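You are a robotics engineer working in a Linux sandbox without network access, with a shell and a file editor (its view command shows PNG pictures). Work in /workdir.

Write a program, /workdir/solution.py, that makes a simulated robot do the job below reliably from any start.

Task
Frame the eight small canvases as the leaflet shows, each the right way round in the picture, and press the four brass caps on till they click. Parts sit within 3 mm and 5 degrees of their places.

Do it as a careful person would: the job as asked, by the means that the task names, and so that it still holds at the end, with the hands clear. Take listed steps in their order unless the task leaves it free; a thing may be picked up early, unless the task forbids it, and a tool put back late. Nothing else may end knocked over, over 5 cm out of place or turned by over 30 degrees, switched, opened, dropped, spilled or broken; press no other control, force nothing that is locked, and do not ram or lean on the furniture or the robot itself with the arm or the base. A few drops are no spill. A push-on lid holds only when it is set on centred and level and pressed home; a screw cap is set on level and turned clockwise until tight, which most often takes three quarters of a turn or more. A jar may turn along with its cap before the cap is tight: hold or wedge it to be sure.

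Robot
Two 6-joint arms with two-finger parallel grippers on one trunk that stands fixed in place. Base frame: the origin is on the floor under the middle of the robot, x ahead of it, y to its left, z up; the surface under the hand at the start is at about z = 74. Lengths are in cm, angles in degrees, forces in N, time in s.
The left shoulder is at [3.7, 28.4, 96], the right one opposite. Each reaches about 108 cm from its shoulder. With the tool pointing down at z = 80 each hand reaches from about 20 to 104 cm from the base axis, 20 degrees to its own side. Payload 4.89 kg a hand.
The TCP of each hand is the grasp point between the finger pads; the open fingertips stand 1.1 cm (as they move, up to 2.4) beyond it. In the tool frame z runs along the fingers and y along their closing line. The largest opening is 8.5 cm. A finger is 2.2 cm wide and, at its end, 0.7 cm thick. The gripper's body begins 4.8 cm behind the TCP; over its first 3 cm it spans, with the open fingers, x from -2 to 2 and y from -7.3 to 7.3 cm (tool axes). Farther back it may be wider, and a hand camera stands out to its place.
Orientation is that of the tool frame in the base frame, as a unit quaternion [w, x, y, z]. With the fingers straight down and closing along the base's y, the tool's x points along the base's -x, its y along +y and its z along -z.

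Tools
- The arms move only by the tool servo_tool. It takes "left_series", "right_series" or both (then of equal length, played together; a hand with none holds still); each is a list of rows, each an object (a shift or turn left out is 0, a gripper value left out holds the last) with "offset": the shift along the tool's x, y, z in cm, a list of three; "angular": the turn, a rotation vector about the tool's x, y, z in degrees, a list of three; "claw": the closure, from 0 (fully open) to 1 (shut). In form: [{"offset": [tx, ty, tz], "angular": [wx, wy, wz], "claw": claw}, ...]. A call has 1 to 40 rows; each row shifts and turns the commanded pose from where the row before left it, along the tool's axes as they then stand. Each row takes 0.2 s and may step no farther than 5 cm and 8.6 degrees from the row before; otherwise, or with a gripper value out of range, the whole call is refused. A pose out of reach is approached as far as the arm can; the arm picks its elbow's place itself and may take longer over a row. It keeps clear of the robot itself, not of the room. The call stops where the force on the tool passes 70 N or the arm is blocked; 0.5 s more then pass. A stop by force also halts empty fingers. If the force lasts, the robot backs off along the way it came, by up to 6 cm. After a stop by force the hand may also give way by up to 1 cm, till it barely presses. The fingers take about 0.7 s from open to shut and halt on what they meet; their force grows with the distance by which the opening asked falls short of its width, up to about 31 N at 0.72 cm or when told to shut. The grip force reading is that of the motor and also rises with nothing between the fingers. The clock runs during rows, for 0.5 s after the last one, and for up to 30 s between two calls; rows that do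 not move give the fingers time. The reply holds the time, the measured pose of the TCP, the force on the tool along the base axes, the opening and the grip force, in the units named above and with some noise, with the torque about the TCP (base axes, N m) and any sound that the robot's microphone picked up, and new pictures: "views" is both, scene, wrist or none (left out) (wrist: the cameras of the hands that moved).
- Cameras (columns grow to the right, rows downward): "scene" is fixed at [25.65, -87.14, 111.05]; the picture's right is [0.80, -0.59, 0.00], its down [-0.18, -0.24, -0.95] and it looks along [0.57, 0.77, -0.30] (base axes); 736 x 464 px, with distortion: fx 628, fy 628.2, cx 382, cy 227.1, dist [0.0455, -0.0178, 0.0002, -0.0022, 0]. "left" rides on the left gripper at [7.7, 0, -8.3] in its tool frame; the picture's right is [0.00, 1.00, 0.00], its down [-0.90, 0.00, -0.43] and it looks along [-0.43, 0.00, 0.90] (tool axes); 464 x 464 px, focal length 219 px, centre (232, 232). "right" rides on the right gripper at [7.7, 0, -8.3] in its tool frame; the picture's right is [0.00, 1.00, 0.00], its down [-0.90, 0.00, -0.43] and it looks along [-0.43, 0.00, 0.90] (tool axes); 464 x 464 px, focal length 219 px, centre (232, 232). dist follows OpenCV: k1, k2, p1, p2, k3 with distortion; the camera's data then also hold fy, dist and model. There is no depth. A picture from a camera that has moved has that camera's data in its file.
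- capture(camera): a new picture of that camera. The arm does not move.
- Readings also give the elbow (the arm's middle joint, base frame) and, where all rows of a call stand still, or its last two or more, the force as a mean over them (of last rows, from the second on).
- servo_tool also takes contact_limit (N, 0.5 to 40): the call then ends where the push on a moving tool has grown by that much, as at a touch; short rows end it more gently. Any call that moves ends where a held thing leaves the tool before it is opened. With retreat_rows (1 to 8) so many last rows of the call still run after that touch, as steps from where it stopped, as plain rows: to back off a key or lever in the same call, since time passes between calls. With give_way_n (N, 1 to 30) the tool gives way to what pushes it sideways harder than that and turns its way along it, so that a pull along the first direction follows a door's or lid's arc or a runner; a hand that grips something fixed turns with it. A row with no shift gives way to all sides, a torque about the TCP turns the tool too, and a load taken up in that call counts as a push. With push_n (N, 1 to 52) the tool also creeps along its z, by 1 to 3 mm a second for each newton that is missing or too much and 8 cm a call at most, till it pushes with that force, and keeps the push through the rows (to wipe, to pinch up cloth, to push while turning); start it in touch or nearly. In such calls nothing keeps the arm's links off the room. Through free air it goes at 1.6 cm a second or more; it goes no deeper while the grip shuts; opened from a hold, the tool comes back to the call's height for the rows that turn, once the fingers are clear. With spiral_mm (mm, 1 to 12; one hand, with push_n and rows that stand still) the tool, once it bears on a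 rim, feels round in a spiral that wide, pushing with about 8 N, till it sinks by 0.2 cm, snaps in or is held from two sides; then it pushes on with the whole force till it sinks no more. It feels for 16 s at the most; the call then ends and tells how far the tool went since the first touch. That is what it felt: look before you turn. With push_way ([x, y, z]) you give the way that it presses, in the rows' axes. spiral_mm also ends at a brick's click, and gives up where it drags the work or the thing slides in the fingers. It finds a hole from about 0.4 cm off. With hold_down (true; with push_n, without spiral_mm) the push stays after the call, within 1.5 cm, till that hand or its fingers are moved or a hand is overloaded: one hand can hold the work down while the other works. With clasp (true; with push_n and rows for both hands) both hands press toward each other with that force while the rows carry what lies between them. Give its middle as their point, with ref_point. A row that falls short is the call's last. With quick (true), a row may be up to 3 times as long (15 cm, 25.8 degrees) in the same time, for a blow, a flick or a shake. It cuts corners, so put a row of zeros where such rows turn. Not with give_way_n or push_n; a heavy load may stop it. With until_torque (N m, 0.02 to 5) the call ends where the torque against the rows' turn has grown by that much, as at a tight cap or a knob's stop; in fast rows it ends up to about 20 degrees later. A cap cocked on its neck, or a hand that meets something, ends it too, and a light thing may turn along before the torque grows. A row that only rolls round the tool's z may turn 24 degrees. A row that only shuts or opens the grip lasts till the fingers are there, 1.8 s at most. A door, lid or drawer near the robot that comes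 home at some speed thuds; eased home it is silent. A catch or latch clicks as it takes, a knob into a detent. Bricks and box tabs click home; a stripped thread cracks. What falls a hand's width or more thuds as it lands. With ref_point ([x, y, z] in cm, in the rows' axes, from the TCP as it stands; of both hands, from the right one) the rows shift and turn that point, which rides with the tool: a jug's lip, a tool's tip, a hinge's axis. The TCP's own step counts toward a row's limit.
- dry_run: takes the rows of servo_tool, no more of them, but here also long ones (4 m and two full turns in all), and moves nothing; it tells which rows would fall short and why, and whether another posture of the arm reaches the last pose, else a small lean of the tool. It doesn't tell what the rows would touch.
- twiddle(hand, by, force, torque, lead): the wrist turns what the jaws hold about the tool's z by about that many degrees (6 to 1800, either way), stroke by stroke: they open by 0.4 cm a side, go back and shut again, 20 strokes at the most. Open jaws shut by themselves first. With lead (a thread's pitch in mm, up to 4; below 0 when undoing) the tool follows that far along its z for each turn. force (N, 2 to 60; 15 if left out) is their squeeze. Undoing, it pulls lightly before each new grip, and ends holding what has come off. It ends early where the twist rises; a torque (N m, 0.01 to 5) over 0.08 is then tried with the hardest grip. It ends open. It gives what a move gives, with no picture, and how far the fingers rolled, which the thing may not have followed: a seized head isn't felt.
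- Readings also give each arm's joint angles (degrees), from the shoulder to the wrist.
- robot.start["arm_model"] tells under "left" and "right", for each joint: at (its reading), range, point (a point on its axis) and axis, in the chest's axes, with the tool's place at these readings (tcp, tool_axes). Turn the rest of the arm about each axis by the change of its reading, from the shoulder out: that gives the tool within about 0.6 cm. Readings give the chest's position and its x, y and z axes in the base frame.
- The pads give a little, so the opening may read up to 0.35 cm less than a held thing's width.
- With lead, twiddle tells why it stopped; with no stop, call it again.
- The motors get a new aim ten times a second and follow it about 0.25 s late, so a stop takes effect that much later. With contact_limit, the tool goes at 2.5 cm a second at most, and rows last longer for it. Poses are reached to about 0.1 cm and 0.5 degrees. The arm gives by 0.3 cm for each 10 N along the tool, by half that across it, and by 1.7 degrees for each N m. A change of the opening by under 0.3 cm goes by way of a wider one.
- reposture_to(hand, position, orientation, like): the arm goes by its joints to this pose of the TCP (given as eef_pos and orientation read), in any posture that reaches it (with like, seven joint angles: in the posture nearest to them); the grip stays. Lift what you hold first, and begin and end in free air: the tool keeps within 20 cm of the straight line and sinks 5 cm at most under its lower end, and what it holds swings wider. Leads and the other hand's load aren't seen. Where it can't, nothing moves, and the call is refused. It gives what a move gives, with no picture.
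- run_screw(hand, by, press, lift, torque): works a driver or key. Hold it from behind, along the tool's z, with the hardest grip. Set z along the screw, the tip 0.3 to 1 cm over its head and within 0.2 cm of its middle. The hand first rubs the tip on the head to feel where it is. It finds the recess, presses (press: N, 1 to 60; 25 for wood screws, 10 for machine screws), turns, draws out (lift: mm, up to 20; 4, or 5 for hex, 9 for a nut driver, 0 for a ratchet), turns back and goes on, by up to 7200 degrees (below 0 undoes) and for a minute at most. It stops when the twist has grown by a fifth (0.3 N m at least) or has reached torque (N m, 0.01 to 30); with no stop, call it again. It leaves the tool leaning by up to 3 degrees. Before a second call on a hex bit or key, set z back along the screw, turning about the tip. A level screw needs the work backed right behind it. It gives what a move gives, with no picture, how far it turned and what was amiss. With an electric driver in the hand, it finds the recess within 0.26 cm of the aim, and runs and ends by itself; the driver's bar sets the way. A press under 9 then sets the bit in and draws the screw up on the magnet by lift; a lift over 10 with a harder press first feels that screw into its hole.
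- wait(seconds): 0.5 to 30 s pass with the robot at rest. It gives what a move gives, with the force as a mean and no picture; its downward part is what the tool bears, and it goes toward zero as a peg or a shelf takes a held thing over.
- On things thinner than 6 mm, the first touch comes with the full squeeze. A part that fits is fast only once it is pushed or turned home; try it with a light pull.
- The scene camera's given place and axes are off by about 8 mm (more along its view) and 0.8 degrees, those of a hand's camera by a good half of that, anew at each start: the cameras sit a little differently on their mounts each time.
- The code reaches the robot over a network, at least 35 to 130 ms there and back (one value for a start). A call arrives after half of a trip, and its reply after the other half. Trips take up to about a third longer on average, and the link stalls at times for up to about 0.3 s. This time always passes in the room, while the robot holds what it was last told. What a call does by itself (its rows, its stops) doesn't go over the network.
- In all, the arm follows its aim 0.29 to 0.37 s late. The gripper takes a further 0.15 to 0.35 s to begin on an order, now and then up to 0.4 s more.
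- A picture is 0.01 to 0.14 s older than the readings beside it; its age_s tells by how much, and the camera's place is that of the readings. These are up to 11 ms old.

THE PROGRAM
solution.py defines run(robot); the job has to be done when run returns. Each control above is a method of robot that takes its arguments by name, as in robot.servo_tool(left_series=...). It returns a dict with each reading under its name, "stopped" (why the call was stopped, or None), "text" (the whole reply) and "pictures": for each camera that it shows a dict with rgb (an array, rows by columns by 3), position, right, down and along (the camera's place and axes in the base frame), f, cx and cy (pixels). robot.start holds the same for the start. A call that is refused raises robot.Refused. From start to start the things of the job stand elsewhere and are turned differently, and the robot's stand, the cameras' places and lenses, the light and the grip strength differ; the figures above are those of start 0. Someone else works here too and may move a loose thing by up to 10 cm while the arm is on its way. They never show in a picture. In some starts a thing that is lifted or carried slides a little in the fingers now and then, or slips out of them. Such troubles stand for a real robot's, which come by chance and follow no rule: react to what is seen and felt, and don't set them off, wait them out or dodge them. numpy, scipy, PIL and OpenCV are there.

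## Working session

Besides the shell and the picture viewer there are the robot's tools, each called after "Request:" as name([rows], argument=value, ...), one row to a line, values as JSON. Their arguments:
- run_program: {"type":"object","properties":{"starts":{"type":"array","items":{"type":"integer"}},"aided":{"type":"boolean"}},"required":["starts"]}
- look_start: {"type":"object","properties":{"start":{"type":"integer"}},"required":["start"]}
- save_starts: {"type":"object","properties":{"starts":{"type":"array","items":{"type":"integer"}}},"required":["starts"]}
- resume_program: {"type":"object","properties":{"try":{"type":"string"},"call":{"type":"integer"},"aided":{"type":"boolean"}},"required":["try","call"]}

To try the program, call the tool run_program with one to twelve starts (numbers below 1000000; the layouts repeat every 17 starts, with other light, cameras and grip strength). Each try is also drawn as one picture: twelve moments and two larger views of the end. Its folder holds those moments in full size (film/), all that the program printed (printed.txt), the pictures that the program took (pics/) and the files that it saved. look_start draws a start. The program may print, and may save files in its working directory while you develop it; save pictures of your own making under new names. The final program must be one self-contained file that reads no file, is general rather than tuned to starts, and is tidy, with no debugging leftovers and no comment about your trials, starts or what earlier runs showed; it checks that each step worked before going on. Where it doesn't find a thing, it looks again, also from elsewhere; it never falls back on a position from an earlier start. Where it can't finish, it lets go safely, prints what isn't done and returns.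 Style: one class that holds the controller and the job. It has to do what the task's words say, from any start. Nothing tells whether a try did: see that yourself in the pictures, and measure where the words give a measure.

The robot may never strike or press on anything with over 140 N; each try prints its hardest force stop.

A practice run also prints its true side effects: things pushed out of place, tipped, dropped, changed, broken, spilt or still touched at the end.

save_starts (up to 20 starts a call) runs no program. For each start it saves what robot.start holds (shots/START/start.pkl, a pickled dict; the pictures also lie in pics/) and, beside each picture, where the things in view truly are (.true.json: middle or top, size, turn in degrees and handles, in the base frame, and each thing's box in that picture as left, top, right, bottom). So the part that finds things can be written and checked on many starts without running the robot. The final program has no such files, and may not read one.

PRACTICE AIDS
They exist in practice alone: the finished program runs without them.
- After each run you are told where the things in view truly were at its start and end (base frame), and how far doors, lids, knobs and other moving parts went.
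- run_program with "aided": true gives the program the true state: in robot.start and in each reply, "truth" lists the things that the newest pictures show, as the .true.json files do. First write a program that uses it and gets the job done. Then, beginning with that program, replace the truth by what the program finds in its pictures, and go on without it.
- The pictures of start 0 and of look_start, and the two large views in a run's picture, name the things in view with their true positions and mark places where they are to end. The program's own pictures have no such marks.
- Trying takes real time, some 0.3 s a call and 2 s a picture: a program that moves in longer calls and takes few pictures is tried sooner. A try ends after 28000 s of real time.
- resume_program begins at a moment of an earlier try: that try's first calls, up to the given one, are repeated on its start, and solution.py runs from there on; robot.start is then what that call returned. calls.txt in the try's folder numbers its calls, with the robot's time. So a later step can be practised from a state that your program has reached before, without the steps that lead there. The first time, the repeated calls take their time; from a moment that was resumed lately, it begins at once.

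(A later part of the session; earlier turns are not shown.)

```bash
cd /workdir/dev; cat d_ctl.py
```

```text
class Framer:
    """Drives both arms and does the job. A step that fails raises RuntimeError and is tried anew."""

    def __init__(self, robot):
        self.robot = robot
        self.reading = robot.start
        self.arms = {hand: arm_measures(robot.start, hand) for hand in SIDES}
        self.aim = {hand: self.tool(hand) for hand in SIDES}
        self.mount = {hand: np.eye(4) for hand in SIDES}
        self.white = {}
        self.working = None
        self.held = None
        self.clicked = False
        self.table = np.array([(0, 0, -99.0)])
        self.standing = np.zeros((0, 3))
        self.board = new_board()
        self.parts = ([new_canvas(colour) for colour in LAYING]
                      + [new_rail(name) for name in RAILS for _ in range(2)]
                      + [new_cap() for _ in PINS])

    # ------------------------------------------------------------ moving

    def tool(self, hand):
        w, x, y, z = self.reading[f'{hand}_orientation']
        return framed(self.reading[f'{hand}_eef_pos'], Rotation.from_quat([x, y, z, w]).as_matrix())

    def gap(self, hand):
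        return self.reading[f'{hand}_finger_gap']

    def servo(self, hand, poses, gap=None, still=0, **options):
        """Runs the tool through the poses and tells why it was stopped, if it was."""
        steps = [step_between(a, b) for a, b in zip([self.aim[hand]] + poses, poses)]
        rows = [{'offset': step[:3].tolist(), 'angular': step[3:].tolist()} for step in steps]
        rows += [{} for _ in range(still)]
        if gap is not None:
            rows[0]['claw'] = float(np.clip(1 - gap / OPEN, 0, 1))
        short = False
        for first in range(0, len(rows), 40):
            wanted = {key: value for key, value in options.items()
                      if key != 'views' or first + 40 >= len(rows)}
            self.reading = self.robot.servo_tool(**{f'{hand}_series': rows[first:first + 40]}, **wanted)
            self.clicked |= any(sound in self.reading['text'] for sound in ('snap', 'click'))
            if poses and not self.reading['stopped']:
                error = abs(step_between(poses[:first + 40][-1], self.tool(hand)))
                short = error[:3].max() > 3 or error[3:].max() > 6
            if short or self.reading['stopped']:
                break
        self.follow(hand, poses[-1] if poses else self.aim[hand], np.abs(steps + [np.zeros(6)]).sum(0))
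        if self.held:
            self.held.part.pose = self.tool(hand) @ self.held.seat
            if self.gap(hand) < self.held.width - 0.45 or 'left the tool' in (self.reading['stopped'] or ''):
                self.held.part.pose = levelled(self.held.part.pose, TABLE)
                self.held = None
                raise RuntimeError('it slipped out of the fingers')
        if short:
            raise RuntimeError('the arm fell short')
        return self.reading['stopped']

    def follow(self, hand, goal, travelled):
        """Keeps track of the commanded pose, from which the next rows count.

        Short moves end with a fresh small error, so their readings correct the belief in part.
        """
        error = step_between(goal, self.tool(hand))
        if self.reading['stopped']:
            self.aim[hand] = self.tool(hand)
        elif np.linalg.norm(self.reading[f'{hand}_wrist_force']) > 3:
            self.aim[hand] = goal
        elif abs(error[:3]).max() > 0.6 or abs(error[3:]).max() > 1.5:
            self.aim[hand] = self.tool(hand)
        else:
            shares = [0.0 if amount < least else 0.35 if amount < 4 else 1.0
                      for amount, least in ((travelled[:3].sum(), 0.1), (travelled[3:].sum(), 0.5))]
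            self.aim[hand] = goal @ stepped(error * np.repeat(shares, 3))

    def go(self, hand, goal, pace=4.5, **options):
        return self.servo(hand, path(self.arms[hand], self.aim[hand], goal, pace), **options)

    def grip(self, hand, gap):
        self.servo(hand, [], gap, still=1)

    def travel(self, hand, goal, gap=None, look=False):
        """Goes to a pose through free air, nearer to the robot where the straight way won't do."""
        self.use(hand)
        arm, start = self.arms[hand], self.aim[hand]
        cloud = self.cloud(self.held and self.held.part)
        routes = []
        for pull in (0, 4, 8, 14, 22, 32, 44):
            inner = [drawn_in(arm, pose, pull) for pose in (start, goal)]
            stops = [start, *(inner if pull else []), goal]
            poses = [pose for a, b in zip(stops, stops[1:]) for pose in path(arm, a, b)]
            trouble = sum(max(0.3 - posture(arm, pose)[0], 0)
                          + max(1.0 - self.room_for(pose, self.gap(hand), self.gap(hand), cloud), 0)
                          for pose in poses[:-1])
            routes.append((trouble + pull / 100, poses))
            if not trouble:
                break
        poses = min(routes, key=lambda route: route[0])[1]
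        return self.arrive(hand, poses, gap, look)

    def arrive(self, hand, poses, gap=None, look=False):
        """Runs through poses that should be free; with look, returns the picture from the last."""
        options = {'still': 2, 'views': 'wrist'} if look else {}
        if self.servo(hand, poses, gap, **options):
            raise RuntimeError('the arm was stopped on its way')
        return self.view(hand, self.reading['pictures'][hand]) if look else None

    def move(self, hand, goal, gap=None, look=False, pace=3.0):
        return self.arrive(hand, path(self.arms[hand], self.aim[hand], goal, pace), gap, look)

    def use(self, hand):
        """Makes way for this hand by parking the other."""
        if self.working not in (None, hand):
            self.park(self.working)
        self.working = hand

    def rise(self, hand):
        """Draws a low hand back along its fingers, clear of all that lies on the table."""
        lack = TABLE + 12 - self.aim[hand][2, 3]
        if lack > 0:
            self.move(hand, backed(self.aim[hand], lack + 1))

    def park(self, hand):
        self.working = hand
        self.rise(hand)
        self.travel(hand, pointing(56, 52 * SIDES[hand], TABLE + 26), None if self.held else OPEN)
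        self.working = None

    # ------------------------------------------------------------ free space

    def others(self, thing=None):
        """The board and the loose parts, as far as their poses are known."""
        return [other for other in [self.board] + self.parts
                if other is not thing and other.pose is not None and other.place is None]

    def cloud(self, without=None):
        """Points on all that stands on the table. The leaflets get a wide berth."""
        berth = corners((-2, -2.5, -2), (2, 2.5, 2))
        return np.concatenate([carried(other.pose, other.skin) for other in self.others(without)]
                              + [(self.standing[:, None] + berth).reshape(-1, 3)])

    def room_for(self, tool, least, most, cloud):
        """The least distance between the gripper at a pose and the cloud."""
        near = cloud[(abs(cloud - backed(tool, 5)[:3, 3]) < (15, 15, 9.5)).all(1)]
        points = carried(inverse(tool), near)
        points[:, 1] = abs(points[:, 1])
        return distance_to_boxes(points, *gripper_boxes(least, most))

    def table_margin(self, points):
        return margins(self.table, points).min()

    def footing(self, thing, pose, cloud):
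        """A thing's distance, lying at a pose, from the cloud and from the table's edge."""
        low, high = thing.size * (-0.5, -0.5, -99), thing.size * (0.5, 0.5, 99)
        return (distance_to_boxes(carried(inverse(pose), cloud), low[None], high[None]),
                self.table_margin(carried(pose, slab(thing.size))))

    # ------------------------------------------------------------ seeing

    def view(self, hand, picture):
        """A picture, scaled to a white table, with the pose of the camera that took it."""
        rgb = np.float32(picture['rgb'])
        if hand not in self.white:
            colours = rgb[:250].reshape(-1, 3)
            level = colours.min(1)
            self.white[hand] = np.median(colours[level > 0.75 * np.percentile(level, 95)], 0)
        axes = np.array([picture['right'], picture['down'], picture['along']]).T
        axes = Rotation.from_matrix(axes).as_matrix()
        tool = framed(self.tool(hand)[:3, 3], axes @ np.linalg.inv(CAMERA_AXES))
        view = SimpleNamespace(
            hand=hand, image=rgb / self.white[hand], gap=self.gap(hand), tool=tool, table=self.table,
            given=framed(carried(tool, CAMERA), axes), focal=picture['f'],
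            centre=np.array([picture['cx'], picture['cy']]) - 0.5)
        view.pose = view.given @ self.mount[hand]
        view.clear = clear_of_hand(view)
        return view

    def look_from(self, hand, tool):
        return self.travel(hand, tool, None if self.held else OPEN, True)

    def survey(self, hand, x, lean):
        """A row of pictures over one hand's half of the table, from the outside in."""
        return [self.look_from(hand, camera_at(x, SIDES[hand] * y, TABLE + 34, 0, lean))
                for y in (56, 43, 30, 17, 5)]

    def calibrate(self, hand, views):
        """Finds how the camera really sits on the hand, from pictures of the board from all round."""
        x, y = self.board.pose[:2, 3]
        side, around = SIDES[hand], []
        for yaw, lean, height in ((0, 0, 26), (-65, 10, 21), (-25, -18, 19), (55, -5, 17),
                                  (110, -25, 21), (145, -25, 16)):
            for back in range(2, 20, 3):
                tool = flat(x - back, y + side * back / 2) @ camera_at(0, 0, TABLE + height, side * yaw, lean)
                if posture(self.arms[hand], tool)[0] > 1:
                    around.append(self.look_from(hand, tool))
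                    break
        start, mount = self.board.pose, np.eye(4)
        slack = np.r_[LYING, 1, 1, 1, 1.5, 1.5, 1.5]
        for reach in (14, 12, 10, 8, 6, 4, 3, 2, 2, 2):
            terms = [edge_terms(view, self.board, [], reach) for view in around]
            drift = np.r_[step_between(start, self.board.pose), step_between(np.eye(4), mount)]
            step, _ = robust_step(*(np.concatenate(values) for values in zip(*terms)), reach, drift, slack)
            self.board.pose, mount = self.board.pose @ stepped(step[:6]), mount @ stepped(step[6:])
            for view in around + views:
                view.pose = view.given @ mount
        self.mount[hand] = mount
        return fit_model(self.board, self.board.pose, around, [], STEADY, [2]).support > 0.85

    def check(self, thing, start, views, slack=LYING):
        """The fit of a thing near a starting pose, or None if the pictures don't show it there.

        A canvas that has been seen from close by is known by its brushwork.
        """
        def distance(view):
            return np.linalg.norm(view.pose[:3, 3] - start[:3, 3])

        views = sorted(views, key=distance)[:4]
        if thing.face is not None:
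            fit = fit_model(thing, start, views, [], slack, (12, 10, 6, 3, 2), brush_terms)
            return fit if fit.seen > 20 and fit.support > 0.4 else None
        reach = np.clip(0.8 * views[0].focal / distance(views[0]), 3, 14)
        fit = fit_model(thing, start, views, self.others(thing), slack, np.geomspace(reach, 2, 5).round())
        if fit.seen < 12 or fit.spread[:2].max() > 0.12 or fit.support < 0.6:
            return None
        if thing.kind != 'canvas':
            return fit
        best = max(views, key=lambda view: face_seen(view, fit.pose)[1].mean().round(1))
        right, reversed_ = (resemblance(thing, fit.pose @ flat(yaw=turn), best) for turn in (0, 180))
        return fit if right > max(0.45, reversed_ + 0.15) else None

    def vacant(self, thing, pose):
        """Whether a thing's top would be over the table at this pose, and not part of another thing."""
        top = carried(pose, [thing.size * (0, 0, 1)])
        return self.table_margin(top) > -3 and all(
            distance_to_boxes(carried(inverse(other.pose), top), other.low, other.high) > 0.3
            for other in self.others(thing))

    def guesses(self, thing, views, window, levels):
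        """The vacant poses, best first, at which the pictures look most like the thing."""
        scored = [entry for level in levels for entry in sightings(thing, views, window, TABLE + level)]
        poses = [pose for _, pose in sorted(scored, key=lambda entry: -entry[0]) if self.vacant(thing, pose)]
        if thing is self.board and thing.pose is not None:
            poses = [pose @ flat(yaw=0 if pose[:3, 0] @ thing.pose[:3, 0] > 0 else 180) for pose in poses]
        return poses[:12]

    def find(self, thing, views, starts, slack=LYING):
        """Fits a thing from several starting poses; sets its pose to the best fit, if there is one."""
        best = None
        for start, (x, y, yaw) in product(starts, RESTARTS[thing.kind]):
            fit = self.check(thing, start @ flat(x, y, 0, yaw), views, slack)
            if fit and self.vacant(thing, fit.pose) and (not best or fit.support > best.support):
                best = fit
                if best.support > 0.8:
                    break
        if best:
            lying = abs(carried(best.pose, slab(thing.size * (1, 1, 0)))[:, 2] - TABLE).max() < 0.5
            thing.pose = levelled(best.pose, TABLE) if lying else best.pose
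        return bool(best)

    def look_round(self, thing, guess, levels):
        """Looks for a thing from three sides, at and around a pose."""
        x, y = guess[:2, 3]
        hand = self.working
        if not self.held and (not hand or y * SIDES[hand] < -15):
            hand = 'left' if y > 0 else 'right'
        height = 27 if thing.kind in ('board', 'rail') else 21
        views = [self.overlook(hand, x + ahead, y + side, height) for ahead, side in ((0, -7), (6, 0), (0, 7))]
        if thing is not self.board:
            self.track_board(views[1])
        starts = self.guesses(thing, views, ((x - 16, x + 16), (y - 16, y + 16)), levels)
        return self.find(thing, views, [guess] + starts, FALLEN[thing.kind])

    def search(self, thing):
        """Looks for a thing round where it last was, then wherever on the table something is like it."""
        levels = LEVELS[:1] if thing is self.board else LEVELS
        if self.working:
            self.rise(self.working)
        if thing.pose is not None and self.look_round(thing, thing.pose, levels):
            return
        visited = []
        for x, lean in SURVEYS:
            views = [view for hand in ([self.working] if self.held else SIDES) for view in self.survey(hand, x, lean)]
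            for guess in self.guesses(thing, views, ROOM, levels)[:6]:
                if all(np.linalg.norm((guess - other)[:2, 3]) > 6 for other in visited):
                    visited.append(guess)
                    if self.look_round(thing, guess, levels):
                        return
        raise RuntimeError('it is nowhere to be seen')

    def overlook(self, hand, x, y, height):
        """A picture of a spot from as nearly above it as the arm can."""
        for back in range(5, 60, 3):
            way = unit(np.array([x, y]) - self.arms[hand].base[:2])
            lean = np.clip(np.degrees(np.arctan2(back, height)) - 15, 0, 30)
            tool = camera_at(*((x, y) - back * way), TABLE + height, np.degrees(np.arctan2(*way[::-1])), lean)
            if posture(self.arms[hand], tool)[0] > 1 and self.room_for(tool, OPEN, OPEN, self.cloud()) > 3:
                break
        return self.look_from(hand, tool)

    def track_board(self, view):
        """Brings the board's pose up to date; False if it isn't where it was."""
        others = [other for other in self.others(self.board)
                  if np.linalg.norm(other.pose[:2, 3] - view.tool[:2, 3]) < 32]
        fit = fit_model(self.board, self.board.pose, [view], others, 2 * STEADY, (5, 4, 3, 2, 2))
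        if fit.seen < 10:
            return True
        if fit.support < 0.7:
            fit = fit_model(self.board, self.board.pose, [view], others, 8 * STEADY, (14, 10, 6, 4, 2, 2))
            if fit.support < 0.5 or fit.spread[:2].max() > 0.04:
                return False
        self.board.pose = fit.pose
        return True

    def take_stock(self):
        """Surveys the table, calibrates both cameras and finds all the parts."""
        for hand in SIDES:
            self.park(hand)
        for x, lean in SURVEYS:
            rows = {hand: self.survey(hand, x, lean) for hand in SIDES}
            views = rows['left'] + rows['right']
            self.board.pose = next(iter(self.guesses(self.board, views, ROOM, LEVELS[:1])), None)
            if self.board.pose is not None and all(self.calibrate(hand, rows[hand]) for hand in ('right', 'left')):
                break
        else:
            raise RuntimeError('the board was not found')
        self.board.pose = self.board.pose @ flat(yaw=0 if self.board.pose[0, 1] > 0 else 180)
        self.table = table_outline(views)
        points = standing_points(views)
        self.standing = points[(abs(carried(inverse(self.board.pose), points)) > (17, 13, 99)).any(1)]
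        for view in views:
            view.table = self.table
        for part in self.parts:
            self.find(part, views, self.guesses(part, views, ROOM, LEVELS[:1]))
```

```bash
cd /workdir/dev; cat e_job.py
```

```text
    # ------------------------------------------------------------ planning

    def places(self, part):
        """The free places for a part, as poses on the board."""
        level = BOARD[2]
        if part.kind == 'canvas':
            free = [flat(*SLOTS[COLOURS.index(part.name)], level)]
        elif part.name == 'long rail':
            free = [flat(0, side * PINS[0][1], level) for side in (1, -1)]
        elif part.name == 'short rail':
            free = [flat(side * PINS[0][0], 0, level, 90) for side in (1, -1)]
        else:
            free = [flat(x, y, level + RAILS['long rail'][2]) for x, y in PINS]
        taken = [other.place for other in self.parts if other.name == part.name and other.place is not None]
        return [place for place in free if all(np.linalg.norm((place - t)[:2, 3]) > 1 for t in taken)]

    def holds(self, part, pose, cloud=None, placing=False):
        """For each hand and style, the cheapest grip that works on the part at a pose."""
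        best = {}
        for hand, grip in product(SIDES, grips(part)):
            tool = pose @ grip.tool
            cost = grip.cost / 2 + strain(self.arms[hand], tool)
            key = (hand, grip.style)
            if cost >= best.get(key, (np.inf,))[0] or (placing and grip.rolled):
                continue
            if cloud is not None:
                opening = grip.width + 0.5 if placing else grip.opening
                room = self.room_for(tool, grip.width, opening, cloud)
                cost += np.inf if room < 0.1 else 0.0 if placing else 3 * max(0.9 - room, 0)
            if cost < best.get(key, (np.inf,))[0]:
                best[key] = (cost, grip)
        return best

    def plan(self, part):
        """Chooses hand and grip, and a place on the board or else a spot for a new grip."""
        cloud = self.cloud(part)
        picks = self.holds(part, part.pose, cloud)
        if not picks:
            raise RuntimeError('no grip reaches it')
        settings = [(self.holds(part, self.board.pose @ place, cloud, True), place)
                    for place in self.places(part)]
        settings = [(options, place) for options, place in settings if options]
        if not settings:
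            raise RuntimeError('its place is out of reach')
        direct = [(picks[key][0] + options[key][0], key, place)
                  for options, place in settings for key in options if key in picks]
        cost, key, place = min(direct, key=lambda entry: entry[0], default=(np.inf, None, None))
        first = min(picks, key=lambda way: picks[way][0])
        options = min((options for options, _ in settings), key=lambda o: min(c for c, _ in o.values()))
        if cost > picks[first][0] + min(c for c, _ in options.values()) + 4.5:
            spot = self.stopover(part, first, options, cloud)
            if spot is not None:
                return SimpleNamespace(hand=first[0], grip=picks[first][1], place=None, spot=spot)
        if key is None:
            raise RuntimeError('no way to bring it to its place')
        return SimpleNamespace(hand=key[0], grip=picks[key][1], place=place, spot=None)

    def stopover(self, part, way, onward, cloud):
        """A free spot where a part held one way can be laid down and taken up another way."""
        hand, style = way
        seats = grips(part)
        arriving = [grip for grip in seats if grip.style == style]
        leaving = sorted(((cost + grip.cost / 2, side, grip) for (side, kept), (cost, _) in onward.items()
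                          for grip in seats if grip.style == kept), key=lambda entry: entry[0])[:12]
        ground = np.unique(np.round(cloud * (1, 1, 0)), axis=0)
        best, lowest = None, np.inf
        for x, y, yaw in product(range(66, 92, 3), range(-54, 58, 3),
                                 [0] if part.kind == 'cap' else range(0, 360, 30)):
            spot = flat(x, y, TABLE, yaw)
            cost = np.linalg.norm((spot - part.pose)[:2, 3]) / 40
            if cost >= lowest:
                continue
            room, margin = self.footing(part, spot, ground[(abs(ground[:, :2] - (x, y)) < 20).all(1)])
            if room < 2 or margin < 2:
                continue
            cost += max(4.5 - room, 0) + max(5 - margin, 0) / 2
            cost += min(strain(self.arms[hand], spot @ grip.tool) for grip in arriving)
            if cost < lowest:
                cost += min(rest + strain(self.arms[side], spot @ grip.tool) for rest, side, grip in leaving)
            if cost < lowest:
                best, lowest = spot, cost
        return best

    def board_station(self):
        """Where the board can slide to, past the loose parts, so that the arms reach it best."""
        ground = np.unique(np.round(self.cloud(self.board) * (2, 2, 0)) / 2, axis=0)
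        start = self.board.pose
        least = min(1.0, self.footing(self.board, start, ground)[0] - 0.2)
        jobs = [(place[:3, 3], int(part.pose[1, 3] < 0), part.kind == 'rail', 1 / len(self.places(part)))
                for part in self.others(self.board) for place in self.places(part)]
        if not jobs:
            return start
        points, hands, rails, shares = (np.array(values) for values in zip(*jobs))
        shoulders = np.array([self.arms[hand].base for hand in SIDES])
        stations = []
        for dx, dy, turn in product(range(-16, 1), range(-20, 21, 2), range(-24, 25, 4)):
            pose = flat(dx, dy) @ start @ flat(yaw=turn)
            margin = self.table_margin(carried(pose, slab(BOARD)))
            if margin > 2 or not (dx or dy or turn):
                spans = np.linalg.norm((carried(pose, points)[:, None] - shoulders)[..., :2], axis=2)
                cost = (shares * (1 + 3 * rails)) @ np.maximum(spans[range(len(hands)), hands] - 89, 0) ** 2 / 30
                cost += rails @ np.maximum(spans.min(1) - 90.5, 0) ** 2 / 4 + max(5 - margin, 0) ** 2 / 4
                cost += np.hypot(dx, dy) / 10 + abs(turn) / 20 + bool(dx or dy or turn)
                stations.append((cost, dx, dy, turn))
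        for _, dx, dy, turn in sorted(stations):
            poses = (flat(s * dx, s * dy) @ start @ flat(yaw=s * turn) for s in np.linspace(1, 0.1, 10))
            if all(self.footing(self.board, pose, ground)[0] > least for pose in poses):
                return flat(dx, dy) @ start @ flat(yaw=turn)
        return start

    def handle(self, station):
        """The best hand, tool pose on the board and width for sliding the board to a station.

        It is held by a bare block, or by the canvas on one.
        """
        choices = []
        for canvas, hand, yaw, lean in product(self.parts[:len(SLOTS)], SIDES, (90, 270), (0, -12, 12)):
            if canvas.place is None:
                place, width, height = self.places(canvas)[0], BLOCK[0], 0.12
            else:
                place, width, height = canvas.place, CANVAS[0], 1.05
            seat = place @ backed(pointing(0, 0, height + abs(lean) / 50, yaw, lean), fingertip(width))
            cost = sum(strain(self.arms[hand], pose @ seat) for pose in (self.board.pose, station))
            cost += abs(place[0, 3]) / 3 + abs(lean) / 12 + (hand != self.working) / 2
            choices.append((cost, hand, seat, width))
        return min(choices, key=lambda choice: choice[0])[1:]

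    # ------------------------------------------------------------ handling

    def draw_board_near(self):
        """Slides the board to where it is easy to work on."""
        for _ in range(3):
            station = self.board_station()
            if np.allclose(station, self.board.pose):
                return
            hand, seat, width = self.handle(station)
            opening = width + (1.2 if width == BLOCK[0] else 0.6)
            if not (self.track_board(self.travel(hand, backed(self.board.pose @ seat, 9), opening, True))
                    and self.track_board(self.move(hand, backed(self.board.pose @ seat, 2), look=True))):
                self.search(self.board)
                continue
            gripped = not self.go(hand, self.board.pose @ seat, 0.4, contact_limit=5)
            if gripped:
                self.grip(hand, 0)
                gripped = abs(self.gap(hand) - width) < 0.4
            if gripped:
                self.go(hand, station @ seat, 0.6, contact_limit=15)
                self.board.pose = levelled(self.tool(hand) @ inverse(seat), TABLE)
            self.grip(hand, opening)
            if not self.track_board(self.move(hand, backed(self.aim[hand], 11), look=True)):
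                self.search(self.board)

    def spot_again(self, part, view):
        """Finds a loose part in a new picture; True if it is still about where it was."""
        before = part.pose
        fit = self.check(part, before, [view])
        if not fit:
            self.search(part)
            return False
        part.pose = fit.pose @ flat(yaw=yaw_of(before) - yaw_of(fit.pose)) if part.kind == 'cap' else fit.pose
        return np.linalg.norm((fit.pose - before)[:2, 3]) < 0.8

    def pick(self, part):
        """Takes up a part, looking at it twice on the way down, and returns the plan for it."""
        for _ in range(4):
            plan = self.plan(part)
            hand, grip = plan.hand, plan.grip
            if not self.spot_again(part, self.travel(hand, backed(part.pose @ grip.tool, 9), grip.opening, True)):
                continue
            view = self.move(hand, backed(part.pose @ grip.tool, part.size[2] + 0.6), look=True)
            if self.spot_again(part, view):
                break
        else:
            raise RuntimeError('it keeps moving')
        if part.kind == 'canvas':
            part.face = face_seen(view, part.pose)
        tool = part.pose @ grip.tool
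        self.move(hand, backed(tool, part.size[2]))
        if self.go(hand, tool, 0.4, contact_limit=5) and (self.tool(hand) - tool)[2, 3] > 0.45:
            raise RuntimeError('the fingers met something')
        self.grip(hand, 0)
        if abs(self.gap(hand) - grip.width) > 0.35:
            raise RuntimeError('the fingers did not close on it')
        error = step_between(tool, self.tool(hand)) * (1, 0, 1, 0, 1, 0)
        seat = inverse(grip.tool @ stepped(error))
        self.held = SimpleNamespace(part=part, hand=hand, seat=seat, width=grip.width, style=grip.style,
                                    origin=part.pose, gauged=False)
        return plan

    def carry(self, goal):
        """Lifts the held part clear of the pins and brings it over a pose; returns that pose.

        A rail or a cap is turned whichever way suits the arm.
        """
        held, arm = self.held, self.arms[self.held.hand]
        cloud = self.cloud(held.part)
        turns = {'canvas': [0], 'rail': [0, 180], 'cap': range(0, 360, 5)}[held.part.kind]

        def cost(pose):
            tool = pose @ inverse(held.seat)
            spare, _, roll = posture(arm, tool)
            return (min(strain(arm, tool), 50 - spare) + abs(roll - posture(arm, self.aim[held.hand])[2]) / 400
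                    + 30 * max(0.2 - self.room_for(tool, held.width, held.width + 0.5, cloud), 0))

        goal = min((goal @ flat(yaw=turn) for turn in turns), key=cost)
        height = TABLE + PIN_TOP + (1.5 if held.part.kind == 'cap' else 0.8)
        self.move(held.hand, raised(self.aim[held.hand], max(height - held.part.pose[2, 3], 0)), pace=1.5)
        self.travel(held.hand, raised(goal, height - goal[2, 3]) @ inverse(held.seat))
        return goal

    def gauge(self, view):
        """Measures how the held part sits in the fingers, between whose pads it may have slid.

        Once a rail has been measured, what is likely to change is its tilt about the pads.
        """
        held = self.held
        part, start = held.part, view.tool @ held.seat
        if part.kind == 'canvas':
            across = abs(held.seat[1, :3]) > 0.5
            sliding = np.r_[~across, across]
            fit = fit_model(part, start, [view], [], np.where(sliding, (0.6, 0.6, 0.6, 6, 6, 6), 0.2),
                            (12, 6, 3, 2), brush_terms)
            fit.pose = start @ stepped(step_between(start, fit.pose) * sliding)
        else:
            slack = GRIPPED[part.kind]
            if part.kind == 'rail' and held.gauged:
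                x, _, z = np.radians(carried(inverse(held.seat), (0, 0, 1.8)))
                slack = np.vstack([np.diag(slack * (1, 1, 0.1, 1, 1, 1)), 4 * np.array([-z, 0, x, 0, 1, 0])])
            firm = fit_model(part, start, [view], self.others(part), slack, (12, 8, 4, 3, 2, 2))
            slid = fit_model(part, start, [view], self.others(part), SLID[part.kind], (20, 14, 10, 6, 4, 2, 2))
            fit = slid if slid.support > firm.support + 0.15 else firm
        if fit.support > 0.6:
            held.seat, held.gauged = inverse(view.tool) @ fit.pose, True
            part.pose = fit.pose

    def let_go(self):
        """Opens the fingers, backs off and returns a picture from there."""
        held, self.held = self.held, None
        self.grip(held.hand, min(held.width + 0.4, OPEN))
        self.move(held.hand, backed(self.aim[held.hand], 2.5), pace=1.2)
        return self.move(held.hand, backed(self.aim[held.hand], 8), look=True)

    def lay_down(self, spot):
        held = self.held
        spot = self.carry(spot)
        self.gauge(self.move(held.hand, raised(spot, 1.5) @ inverse(held.seat), look=True))
        self.move(held.hand, raised(spot, 1.0) @ inverse(held.seat))
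        self.go(held.hand, raised(spot, -0.6) @ inverse(held.seat), 0.15, contact_limit=2.5)
        self.let_go()
        held.part.pose = spot

    def line_up(self, goal):
        """Brings the held part to a pose close by, and again with a small swing if it lands askew."""
        held = self.held
        tool = goal @ inverse(held.seat)
        self.move(held.hand, tool)
        for _ in range(6):
            if np.radians(abs(step_between(goal, held.part.pose)[5])) * held.part.size[0] < 0.06:
                return
            self.arrive(held.hand, [raised(tool, 0.12) @ flat(yaw=0.7), tool])

    def take_aim(self, place, height):
        """Measures the held part and the board in one picture; False if the board has moved.

        A rail or cap is held a little outside the frame for it, where it hides no edge.
        """
        held = self.held
        tool = raised(self.board.pose @ place, height) @ inverse(held.seat)
        outward = self.board.pose[:3, :2] @ unit(place[:2, 3])
        tools = [flat(*(out * outward)) @ tool for out in (3.5, 2.5) if held.part.kind != 'canvas']
        view = self.move(held.hand, next((pose for pose in tools if posture(self.arms[held.hand], pose)[0] > 0.3),
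                                         tool), look=True)
        self.gauge(view)
        return self.track_board(view)

    def fit(self, place):
        """Brings the held part over its place, lines it up by sight and lowers it home by feel."""
        held = self.held
        hand, part = held.hand, held.part
        place = inverse(self.board.pose) @ self.carry(self.board.pose @ place)
        entry = BLOCK[2] if part.kind == 'canvas' else PIN_TOP - place[2, 3] - part.low[0, 2]
        hover = entry + 0.8 + part.low[0, 2]
        seat = {'canvas': self.seat_canvas, 'rail': self.seat_rail, 'cap': self.seat_cap}[part.kind]
        for attempt in range(5):
            if not self.take_aim(place, hover):
                self.search(self.board)
                place = inverse(self.board.pose) @ self.carry(self.board.pose @ place)
                self.take_aim(place, hover)
            radius, angle = 0.08 * np.sqrt(max(attempt - 1, 0)), 2.4 * attempt
            goal = flat(radius * np.cos(angle), radius * np.sin(angle)) @ self.board.pose @ place
            self.move(hand, raised(goal, hover) @ inverse(held.seat))
            self.line_up(raised(goal, entry + 0.4))
            if seat(goal @ inverse(held.seat), entry):
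                return place
            self.move(hand, raised(self.aim[hand], goal[2, 3] + hover - part.pose[2, 3]), pace=0.5)
        raise RuntimeError('it would not go home')

    def set_down(self, tool):
        """Lowers the hand till it touches; True if that is at the given pose."""
        hand = self.held.hand
        self.go(hand, raised(tool, -0.5), 0.2, contact_limit=5)
        return self.tool(hand)[2, 3] - tool[2, 3] < 0.45

    def seat_canvas(self, tool, entry):
        return not self.go(self.held.hand, raised(tool, entry - 0.5), 0.09, contact_limit=4) and self.set_down(tool)

    def step_past(self, tool, level):
        """Steps a rail down past a level. If it comes to rest there, tells the twist on the hand."""
        hand = self.held.hand
        for depth in np.linspace(-0.1, 0.5, 5):
            self.move(hand, raised(tool, level - depth))
            twist = self.reading[f'{hand}_torque'] @ tool[:3, 1]
            if abs(twist) > 0.19 or self.reading[f'{hand}_wrist_force'][2] > 3.5:
                return twist
        return None

    def seat_rail(self, tool, entry):
        """Lowers a rail over its pins, keeping it to the outside, where the laps have most room.

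        A short rail that still rests on a shoulder is lifted and moved away from that end.
        """
        hand, part = self.held.hand, self.held.part
        outward = unit((part.pose - self.board.pose)[:3, 3] * (1, 1, 0))
        if self.step_past(tool, entry) is not None:
            return False
        if part.name == 'long rail':
            return self.set_down(tool) and not self.go(hand, flat(*(0.15 * outward)) @ self.aim[hand])
        shoulder, shift = part.low[0, 2], 0.1 * outward
        for _ in range(4):
            self.arrive(hand, [raised(tool, shoulder + 0.3), raised(flat(*shift) @ tool, shoulder + 0.3)])
            tool = flat(*shift) @ tool
            twist = self.step_past(tool, shoulder)
            if twist is None:
                return self.set_down(tool)
            shift = 0.1 * np.cross(tool[:3, 1], (0, 0, 1)) * np.clip(twist / 0.19, -1, 1) + 0.05 * outward
        return False

    def seat_cap(self, tool, entry):
        """Sets a cap over its pin, feeling round if it lands on the tip, and presses it down."""
        hand = self.held.hand

        def threaded():
            return (self.tool(hand) - tool)[2, 3] < entry - 0.3

        self.go(hand, raised(tool, entry - 0.55), 0.08, contact_limit=4)
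        if not threaded():
            self.servo(hand, [], still=2, push_n=9, spiral_mm=4, push_way=(-tool[2, :3]).tolist())
        if not threaded():
            return False
        if not self.clicked:
            self.go(hand, raised(self.tool(hand), -2.5), 0.08, contact_limit=20)
        return True

    def press_cap(self, cap, place):
        """Presses a cap that sits on its pin home from above, with the shut fingertips."""
        options = self.holds(cap, self.board.pose @ place, self.cloud(cap), True)
        if not options:
            raise RuntimeError('its place is out of reach')
        (hand, _), (_, grip) = min(options.items(), key=lambda option: option[1][0])
        axes = (self.board.pose @ place @ grip.tool)[:3, :3]
        tip = (-np.clip(axes[2, 0] / 0.2, -0.9, 0.9), 0, fingertip(0))
        for force in (22, 35):
            tool = framed(carried(self.board.pose @ place, (0, 0, CAP[2])) - axes @ tip, axes)
            self.travel(hand, backed(raised(tool, 2), 7), 0)
            self.move(hand, raised(tool, 2))
            self.go(hand, raised(tool, -2), 0.15, contact_limit=force)
            self.move(hand, raised(tool, 2))
            self.track_board(self.move(hand, backed(raised(tool, 2), 7), OPEN, True))
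            if self.clicked:
                return
        raise RuntimeError('it did not click')

    def verify(self, part, place, view):
        """Where on the board a part that was let go is seen, if that is its place."""
        for again in (False, True):
            if again:
                view = self.overlook(view.hand, *part.pose[:2, 3], 20)
            self.track_board(view)
            if part.kind == 'cap' and self.clicked:
                return place
            fit = fit_model(part, self.board.pose @ place, [view], self.others(part), SEATED, (6, 4, 2, 2),
                            brush_terms if part.kind == 'canvas' else edge_terms)
            error = step_between(self.board.pose @ place, fit.pose)
            if fit.support > 0.5 and abs(error[:2]).max() < 0.5 and abs(error[5]) < 4:
                return place @ stepped(np.clip(error, -PLAY, PLAY))
        raise RuntimeError('it is not in its place')

    def place_under(self, part):
        """The free place in which a part lies already, or None."""
        points = slab(part.size * (0, 0, 0) if part.kind == 'cap' else part.size)
        for place, turn in product(self.places(part), (0, 180) if part.kind == 'rail' else (0,)):
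            apart = carried(part.pose, points) - carried(self.board.pose @ place @ flat(yaw=turn), points)
            if (abs(apart) < (0.5, 0.5, 0.8 if part.kind == 'cap' else 0.5)).all():
                return place
        return None

    def bring(self, part):
        """Takes one part to its place, or to a spot from which it can go there."""
        if part.pose is None or part.troubles:
            self.search(part)
        place = self.place_under(part)
        if place is None:
            self.clear_the_way(part)
            plan = self.pick(part)
            if plan.spot is not None:
                self.lay_down(plan.spot)
                return
            place = self.fit(plan.place)
            place = self.verify(part, place, self.let_go())
        if part.kind == 'cap' and not self.clicked:
            self.press_cap(part, place)
        part.place, self.clicked = place, False
        self.board = new_board(self.board.pose, [other for other in self.parts if other.place is not None])

    def clear_the_way(self, part):
        """Moves the board if the part's place is hard to reach, and a neighbour that crowds the part."""
        costs = [cost for place in self.places(part)
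                 for cost, _ in self.holds(part, self.board.pose @ place, placing=True).values()]
        if min(costs, default=np.inf) > 1.5:
            self.draw_board_near()
        loose = [other for other in self.others(part) if other is not self.board]
        if loose and not self.holds(part, part.pose, self.cloud(part)) and self.holds(part, part.pose):
            self.pick(min(loose, key=lambda other: self.footing(part, part.pose, carried(other.pose, other.skin))))
            self.put_aside()

    def put_aside(self):
        held = self.held
        way = (held.hand, held.style)
        spot = self.stopover(held.part, way, {way: (0.0, None)}, self.cloud(held.part))
        self.lay_down(held.origin if spot is None else spot)

    def free_hand(self):
        """Lays down what the hand holds and draws it back from the table."""
        hand = self.working
        if self.held:
            self.put_aside()
        if hand and self.aim[hand][2, 3] < TABLE + 11:
            self.grip(hand, max(self.gap(hand), 1) + 0.8)
            self.rise(hand)

    def attempt(self, name, step, *arguments):
        """Runs a step and tells if it went through; if not, says why and frees the hand."""
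        for failures, action in enumerate((lambda: step(*arguments), self.free_hand, self.free_hand)):
            try:
                action()
                return not failures
            except (RuntimeError, self.robot.Refused) as trouble:
                print(f'{name}: {trouble}')
        return False

    def assemble(self):
        """Fits the parts in the leaflet's order. Of like parts, one that gave trouble waits."""
        for _ in range(4 * len(self.parts)):
            waiting = [part for part in self.parts if part.place is None]
            if not waiting:
                return
            part = min((part for part in waiting if part.name == waiting[0].name), key=lambda part: part.troubles)
            if part.troubles > 4:
                return
            part.troubles += not self.attempt(part.name, self.bring, part)

    def work(self):
        if any(self.attempt('survey', self.take_stock) for _ in range(2)):
            self.attempt('board', self.draw_board_near)
            self.assemble()
        self.attempt('parking', self.park, self.working or 'left')
        missing = [part.name for part in self.parts if part.place is None]
        print('Not fitted: ' + ', '.join(missing) if missing else 'The picture is framed and all four caps clicked.')


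def run(robot):
    Framer(robot).work()
```

```bash
cd /workdir/dev; cat dbg.py; echo ------; cat exp_rail.py; echo ------; cat exp_cap.py; echo -----; cat off.py; echo ----; cat t_br.py; echo ----; cat show.py; echo ---; cat sum.sh; cat mk.sh; cat ed.py; ls /workdir /workdir/runs | head -120
```

```text
"""dev wrapper: logs what the Framer does"""
import os; os.environ['OMP_NUM_THREADS']='1'; os.environ['OPENBLAS_NUM_THREADS']='1'
import sys,pickle,time,traceback,copy
import src
from src import *
def P(T):
    if T is None: return 'None'
    return '(%.2f %.2f %.2f y%.2f t%.1f)'%(*T[:3,3],yaw_of(T),tilt_of(T))
def V(v): return '['+' '.join(('%.2f'%x).replace('-0.00','0').replace('0.00','0').replace('0.','.') if abs(x)<10 else '%.1f'%x for x in v)+']'
class Dbg(Framer):
    def __init__(s,robot):
        s.f=open('log.txt','w',buffering=1); s.n=0; s.nv=0; s.views=[]; s.depth=0; s.t0=time.time()
        super().__init__(robot)
        me=s
        def w(thing,start,*a,**k):
            r=fit_model(thing,start,*a,**k)
            if me.loud and not(r.support>.85 and abs(step_between(start,r.pose)[:3]).max()<.08 and abs(step_between(start,r.pose)[3:]).max()<.3): me.log('    fit','brush' if len(a)>4 and a[4] is brush_terms else '',thing.name,'v%d'%a[0][0].id,'sup %.2f'%r.support,'n',r.seen,'d',V(step_between(start,r.pose)))
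            return r
        src.fit_model=w
        s.loud=False
    def log(s,*a): print('%4.0f #%d'%(s.reading['t'],s.n),*a,file=s.f)
    def truth(s,part):
        T=[t for t in s.reading.get('truth') or [] if t['name'].split()[0]==part.name.split()[0] or (part.name=='cap' and 'cap' in t['name']) or (part.name=='board' and 'board' in t['name'])]
        if not T or part.pose is None: return ''
        t=min(T,key=lambda t:np.hypot(*(np.array(t['centre'][:2])-part.pose[:2,3]))); return 'TRUE %s z%.1f y%s t%s'%(t['centre'][:2],t['foot_top_z'][0],t['yaw'],t['tilt'])
    def servo(s,hand,poses,gap=None,still=0,**k):
        s.n+=(len(poses)+still+39)//40
        try: return super().servo(hand,poses,gap,still,**k)
        except RuntimeError as e:
            s.log('  servo raised',e,s.reading['stopped'],'gap',s.gap(hand)); raise
        finally:
            L=s.reading
            extra=[l[:330] for l in L['text'].split('\n') if l and not l.startswith(('t:','left_','right_','chest','left joints','right joints','truth'))]
            err=step_between(poses[-1],s.tool(hand)) if poses else np.zeros(6)
            if ('contact_limit' in k and s.held) or 'push_n' in k or extra or abs(err[:3]).max()>.5 or gap==0 or abs(err[3:]).max()>1:
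                s.log('  servo',*['%s%s'%(a[0],b) for a,b in k.items() if a not in('views','push_way')],'left %.2f'%(s.tool(hand)[2,3]-poses[-1][2,3]) if poses else '','err',V(err),'F',V(L.get(hand+'_mean force',L[hand+'_wrist_force'])),'T',V(L[hand+'_torque']),'gap',s.gap(hand),*['TOUCH' if 'as much as' in e else e.replace('the commanded pose is now the measured one','').replace('tool went since the first touch','went').replace('it sank and bears again, or is held from two sides','sank') for e in extra])
    def view(s,hand,pic):
        v=super().view(hand,pic); v.id=s.nv; s.nv+=1
        d={k:x for k,x in vars(v).items() if k not in('image','clear')}; d.update(rgb=np.array(pic['rgb']),white=s.white[hand],call=s.n,truth=s.reading.get('truth'),things=[(t.name,t.pose,t.place) for t in [s.board]+s.parts],held=s.held and (s.parts.index(s.held.part) if False else [i for i,p in enumerate(s.parts) if p is s.held.part][0],s.held.seat,getattr(s.held.part,'face',None)))
        os.makedirs('views',exist_ok=True); pickle.dump(d,open('views/%03d.pkl'%v.id,'wb'))
        return v
    def state(s): return {k:v for k,v in vars(s).items() if k in('mount','white','working','held','table','standing','board','parts','aim','arms')}
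    def calibrate(s,h,v):
        r=super().calibrate(h,v); s.log('calib',h,r,V(step_between(np.eye(4),s.mount[h])),P(s.board.pose),s.truth(s.board)); return r
    def take_stock(s):
        super().take_stock(); s.log('stock; standing',len(s.standing),'missing',[p.name for p in s.parts if p.pose is None]); s.loud=True
        pickle.dump(s.state(),open('stock.pkl','wb'))
    def board_station(s):
        r=super().board_station(); s.log('station',P(s.board.pose),'->',P(r)); return r
    def plan(s,part):
        t=time.time(); r=super().plan(part); s.log('plan',part.name,P(part.pose),r.hand,r.grip.style,'place',P(r.place),'spot',P(r.spot),'%.1fs'%(time.time()-t)); return r
    def search(s,t,*a):
        s.log('SEARCH',t.name,P(t.pose),s.truth(t)); r=super().search(t,*a); s.log('found',t.name,P(t.pose),s.truth(t)); return r
    def let_go(s,*a,**k):
        p=s.held.part; s.log('let go',P(inverse(s.board.pose)@p.pose)); r=super().let_go(*a,**k); s.log('released',p.name,P(p.pose),s.truth(p),'board',P(s.board.pose)); return r
    def attempt(s,name,step,*a):
        s.log('=====',name); pickle.dump(s.state(),open('state_%d.pkl'%s.n,'wb'))
        def st(*a):
            try: step(*a)
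            except Exception as e: s.log('TROUBLE',repr(e)); raise
        return super().attempt(name,st,*a)
    def seat_rail(s,tool,entry):
        s.steps=[]; r=super().seat_rail(tool,entry); s.log('  rail',r,' '.join(s.steps)); s.steps=None; return r
    def move(s,hand,goal,*a,**k):
        r=super().move(hand,goal,*a,**k)
        if getattr(s,'steps',None) is not None: s.steps.append('%.2f:%.2f/%.1f'%(s.held.part.pose[2,3]-TABLE-BOARD[2],s.reading[hand+'_torque']@goal[:3,1],s.reading[hand+'_wrist_force'][2]))
        return r
    def gauge(s,v):
        b=s.held.seat; super().gauge(v); d=step_between(b,s.held.seat)
        if abs(d[:3]).max()>.1 or abs(d[3:]).max()>.7: s.log('  GAUGE',V(d),P(s.held.part.pose),s.truth(s.held.part))
def run(robot):
    d=Dbg(robot)
    try:
        import exp; getattr(exp,'go',lambda d:d.work())(d)
    except Exception: d.log(traceback.format_exc()); print(traceback.format_exc()[-200:])
    d.log('END real %.0fs cpu %.0fs'%(time.time()-d.t0,time.process_time()))
------
from src import *
from dbg import V,P
def trial(d,part,offs):
    plan=d.pick(part); held=d.held; hand=held.hand
    place=inverse(d.board.pose)@d.carry(d.board.pose@plan.place); entry=PIN_TOP-place[2,3]-part.low[0,2]; hi=entry+.8+part.low[0,2]
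    end=np.sign(carried(inverse(held.seat),(5,0,0))[0])*(part.size[0]/2-1)
    for dx,near,far in offs:
        d.take_aim(place,hi); ideal=d.board.pose@place
        goal=ideal@flat(dx,(near+far)/2,0,np.degrees((near-far)/(2*end)))
        d.move(hand,raised(goal,hi)@inverse(held.seat)); d.line_up(raised(goal,entry+.4))
        def errs(): 
            e=carried(inverse(ideal)@part.pose,[(end,0,part.low[0,2]),(-end,0,part.low[0,2])]); return '%.2f %.2f %.2f z %.2f %.2f'%(e[0,0]-end,e[0,1],e[1,1],*(e[:,2]-entry-part.low[0,2]))
        tool=goal@inverse(held.seat)
        r=d.go(hand,raised(tool,entry-.5),.09,contact_limit=4)
        d.log('EXP',dx,near,far,'|',errs(),'STOP' if r else '','Tp %.2f'%(d.reading[hand+'_torque']@tool[:3,1]),'Tz %.2f'%d.reading[hand+'_torque'][2],'F',V(d.reading[hand+'_wrist_force']@ideal[:3,:3]))
        d.move(hand,raised(goal,hi)@inverse(held.seat),pace=.5)
    place=d.fit(plan.place); d.accept(part,place,d.let_go())
def cap(d,part):
    plan=d.pick(part); held=d.held; hand=held.hand
    place=inverse(d.board.pose)@d.carry(d.board.pose@plan.place); entry=PIN_TOP-place[2,3]
    d.take_aim(place,entry+.8); goal=d.board.pose@place; tool=goal@inverse(held.seat)
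    d.move(hand,raised(tool,entry+.8)); d.move(hand,raised(tool,entry+.3))
    for k,z in enumerate(np.arange(entry,-1.4,-.15)):
        d.servo(hand,[raised(tool,z)],still=3); F=d.reading[hand+'_mean force']
        d.log('CAP cmd %.2f'%z,V(step_between(goal,part.pose)[:3]),'F',V(F))
        if F[2]>33: break
    d.accept(part,place,d.let_go())
def go(d):
    d.take_stock(); d.board.pose = d.board.pose @ flat(yaw=0 if d.board.pose[0, 1] > 0 else 180); d.draw_board_near()
    A=[(0,0,0),(0,0,.1),(0,0,-.1),(0,.1,0),(0,-.1,0),(.1,0,0),(-.1,0,0),(0,0,.2),(0,0,-.2),(0,.2,0),(0,-.2,0),(.2,0,0),(-.2,0,0)]
    for k in range(8,12):
        if (k==8 and d.board.pose[1,3]<0) or (k==10 and d.board.pose[1,3]>=0): trial(d,d.parts[k],A)
        else: d.mount_part(d.parts[k])
    for k in range(12,16): d.log('=====cap'); cap(d,d.parts[k])
    d.park(d.working)
------
from src import *
import src
def go(d):
    d.take_stock()
    d.attempt('board',d.draw_board_near)
    offs=iter([(0.15,0),(0,0.25),(-0.2,-0.2),(0.05,-0.1),(0,0),(0,0),(0,0),(0,0),(0,0)]+[(0,0)]*30)
    old=d.seat_cap
    def sc(tool,entry):
        o=next(offs); d.log('OFFSET',o)
        tool=flat(*o)@tool
        d.move(d.held.hand,raised(tool,entry+0.4))
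        r=old(tool,entry); d.log('seat_cap',r,d.clicked,'h %.2f'%(d.tool(d.held.hand)-tool)[2,3]) ; return r
    d.seat_cap=sc
    for c in d.parts[12:]:
        d.attempt('cap',d.bring,c)
-----
import os; os.environ['OMP_NUM_THREADS']='1'; os.environ['OPENBLAS_NUM_THREADS']='1'
import sys,pickle,time; sys.path.insert(0,'/workdir')
from src import *
from sheet import sheet
np.set_printoptions(precision=3,suppress=True,linewidth=170)
NOM=np.array([[0,1,0],[-.9023,0,-.4311],[-.4311,0,.9023]]).T
STARTS=[0,1,3,4,5,7,8,9,10,11,14,15]
def white_of(ims):
    px=np.concatenate([i[:250:4,::4].reshape(-1,3) for i in ims]).astype(float)
    b=px.min(1); m=b>0.75*np.percentile(b,95)
    return np.median(px[m],0)
def mkview(s,white,mount=np.eye(4),mode='tcp'):
    C=np.array([s['right'],s['down'],s['along']]).T; u,_,vt=np.linalg.svd(C); C=u@vt
    p=np.array(s['position'])
    if mode=='tcp': p=s['tcp']+C@NOM.T@np.array([7.7,0,-8.3])
    if mode=='tool': C=s['R']@NOM; p=s['tcp']+s['R']@np.array([7.7,0,-8.3])
    v=SimpleNamespace(hand=s['cam'],image=(s['rgb']/white).astype(np.float32),given=framed(p,C),focal=s['f'],centre=np.array([s['cx'],s['cy']])-.5,gap=s['gap'],tool=framed(s['tcp'],s['R']),truth=s['truth'],rgb=s['rgb'],table=np.array([(0,0,-99.)]))
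    v.pose=v.given@mount; v.clear=clear_of_hand(v); return v
def load(st,mode='tcp'):
    S=pickle.load(open(f'/workdir/runs/008_start{st}/shots.pkl','rb')); V={}
    for h in SIDES:
        s=[x for x in S if x['cam']==h][:14]; w=white_of([x['rgb'] for x in s[:4]])
        V[h]=[mkview(x,w,mode=mode) for x in s]
    T={}
    for x in S:
        for t in x['truth'] or []: T[(t['name'],tuple(t['centre']))]=t
    return V,list(T.values())
def tpose(t): return flat(t['centre'][0],t['centre'][1],t['foot_top_z'][0],t['yaw'])
def draw(v,things,sc=1,mask=True):
    im=np.clip(v.image*215,0,255).astype(np.uint8)[...,::-1].copy()
    if mask: im[v.clear<.5,:2]//=2
    im=cv2.resize(im,None,fx=sc,fy=sc,interpolation=cv2.INTER_CUBIC)
    for t in things:
        P,px,n,st=outline(v,t,[o for o in things if o is not t])
        if not len(P): continue
        o,s=edge_offsets(v,px,n,st,2)
        for p,oo,ss in zip(px,o,s):
            x,y=np.round((p+.5)*sc-.5).astype(int); cv2.circle(im,(x,y),0 if sc<2 else 1,(0,255,0) if abs(oo)<1 and ss>.05 else (255,0,255),-1)
    return im

def calload(st):
    V,T=load(st); M,B=pickle.load(open('/workdir/dev/cal.pkl','rb'))[st]
    for h in SIDES:
        for v in V[h]: v.pose=v.given@M[h]
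    b=new_board(); b.pose=B
    return V,T,b
def thing_of(t):
    n=t['name']
    o=new_canvas(n.split()[0]) if 'canvas' in n else new_rail(n.split()[0]+' rail') if 'rail' in n else new_cap() if 'cap' in n else new_board()
    o.pose=tpose(t)
    if 'rail' in n and t['size'][0]<5: o.pose=o.pose@flat(yaw=90)
    return o
def table_of(run):
    return pickle.load(open('/workdir/runs/%s/stock.pkl'%run.replace('s','_start'),'rb'))['table']
def rview(run,i):
    import glob
    d=pickle.load(open(glob.glob('/workdir/runs/%s/views/%03d.pkl'%(run.replace('s','_start') if 's' in run else run+'*',i))[0],'rb')); v=SimpleNamespace(**d)
    v.image=np.float32(v.rgb/v.white); v.clear=clear_of_hand(v); v.table=getattr(v,'table',None) if hasattr(v,'table') else table_of(run); v.objs=[]; v.hp=None
    for k,(n,p,pl) in enumerate(v.things):
        o=new_board() if n=='board' else new_cap() if n=='cap' else new_rail(n) if 'rail' in n else new_canvas(n)
        o.pose=p; o.place=pl
        if v.held and v.held[0]==k-1:
            v.hp=o; o.pose=v.tool@v.held[1]
            if v.held[2] is not None: o.face=v.held[2]
        if p is not None: v.objs.append(o)
    v.all=v.objs; v.objs=[new_board(v.all[0].pose,[o for o in v.all if o.place is not None])]+[o for o in v.all[1:] if o.place is None] if v.all else []
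    return v
def u8(im): return np.clip(im[...,::-1]*215,0,255).astype(np.uint8)
----
from off import *
def P(T): return '(%.2f %.2f %.2f y%.2f t%.1f)'%(*T[:3,3],yaw_of(T),tilt_of(T))
import glob
def state(run,n): 
    f=Framer.__new__(Framer); vars(f).update(pickle.load(open('/workdir/runs/%s/state_%d.pkl'%(run.replace('s','_start'),n),'rb')))
    for t in [f.board]+f.parts:
        if not hasattr(t,'face'): t.face=None
    return f
if __name__=='__main__':
  run='016s4'
  ns=sorted(int(p.split('_')[-1][:-4]) for p in glob.glob('/workdir/runs/016_start4/state_*.pkl')); print(ns)
  calls=[rview(run,i).call for i in range(30,62)]; print(list(zip(range(30,62),calls)))
  for n in ns:
    f=state(run,n)
    for p in f.parts[:8]:
        if p.troubles==1 and p.place is None:
            ids=[i for i,c in zip(range(30,62),calls) if c>n][:3]; V=[rview(run,i) for i in ids]
            x,y=p.pose[:2,3]; t=time.time()
            G=f.guesses(p,V,((x-16,x+16),(y-16,y+16)),LEVELS); print(p.name,ids,[P(g) for g in G[:3]],time.time()-t)
            for g in [p.pose]+G[:5]:
                r=fit_model(p,g,V,[],FALLEN['canvas'],(12,10,6,3,2),brush_terms); print('   ',P(r.pose),round(r.support,2),r.seen)
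            print([ (t['centre'],t['yaw']) for t in V[0].truth if p.name in t['name']])
----
from off import *
ims=[];lab=[]
sc=int(sys.argv[1])
for a in sys.argv[2:]:
    run,ids=a.split(':')
    for i in ids.split(','):
        v=rview(run,int(i)); ims.append(draw(v,v.objs,sc,False)[:370*sc]); lab.append(run+':'+i)
sheet(ims,min(len(ims),4//sc),'/workdir/v/a.png',1,lab)
---
#!/bin/sh
# short digest of run logs
for d in /workdir/runs/$1_start${2:-*}; do echo "## $d"; grep -E 'TROUBLE|SEARCH|found|GAUGE|rail False|station|stock|Traceback|END|heard: [^s]|left the|out of reach|spot \(|calib . False|Error' $d/log.txt | sed 's/ err \[[^]]*\]//; s/ t0.0//g; s/ 74.00//g' | cut -c1-${3:-200}; done
cd /workdir/dev && cat a_head.py b_geo.py c_vis.py $(ls d_*.py e_*.py f_*.py g_*.py 2>/dev/null) > src.py
import sys
def rep(f,a,b,n=1):
    s=open('/workdir/dev/'+f).read()
    assert s.count(a)==n,(f,s.count(a),a[:70])
    open('/workdir/dev/'+f,'w').write(s.replace(a,b))
def between(f,a,b,new):
    s=open('/workdir/dev/'+f).read()
    assert s.count(a)==1,(f,s.count(a),a)
    i=s.index(a); j=s.index(b,i+1) if b else len(s)
    open('/workdir/dev/'+f,'w').write(s[:i]+new+s[j:])
/workdir:
__pycache__
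base.py
dev
lay.py
m1.py
m2.py
meas.py
pics
runs
sheet.py
shots
solution.py
start0
t1.py
t2.py
t3.py
v
x.pkl

/workdir/runs:
002_start0
003_start0
004_start1
005_start0
006_start0
007_start0
008_start0
008_start1
008_start10
008_start11
008_start14
008_start15
008_start3
008_start4
008_start5
008_start7
008_start8
008_start9
009_start0
010_start0
011_start0
012_start0
012_start1
012_start10
012_start3
012_start5
013_start5
014_start0
014_start3
014_start4
015_start0
015_start10
015_start4
016_start1
016_start2
016_start4
016_start5
016_start6
016_start7
017_start3
017_start8
018_start11
018_start12
018_start4
018_start7
018_start9
```

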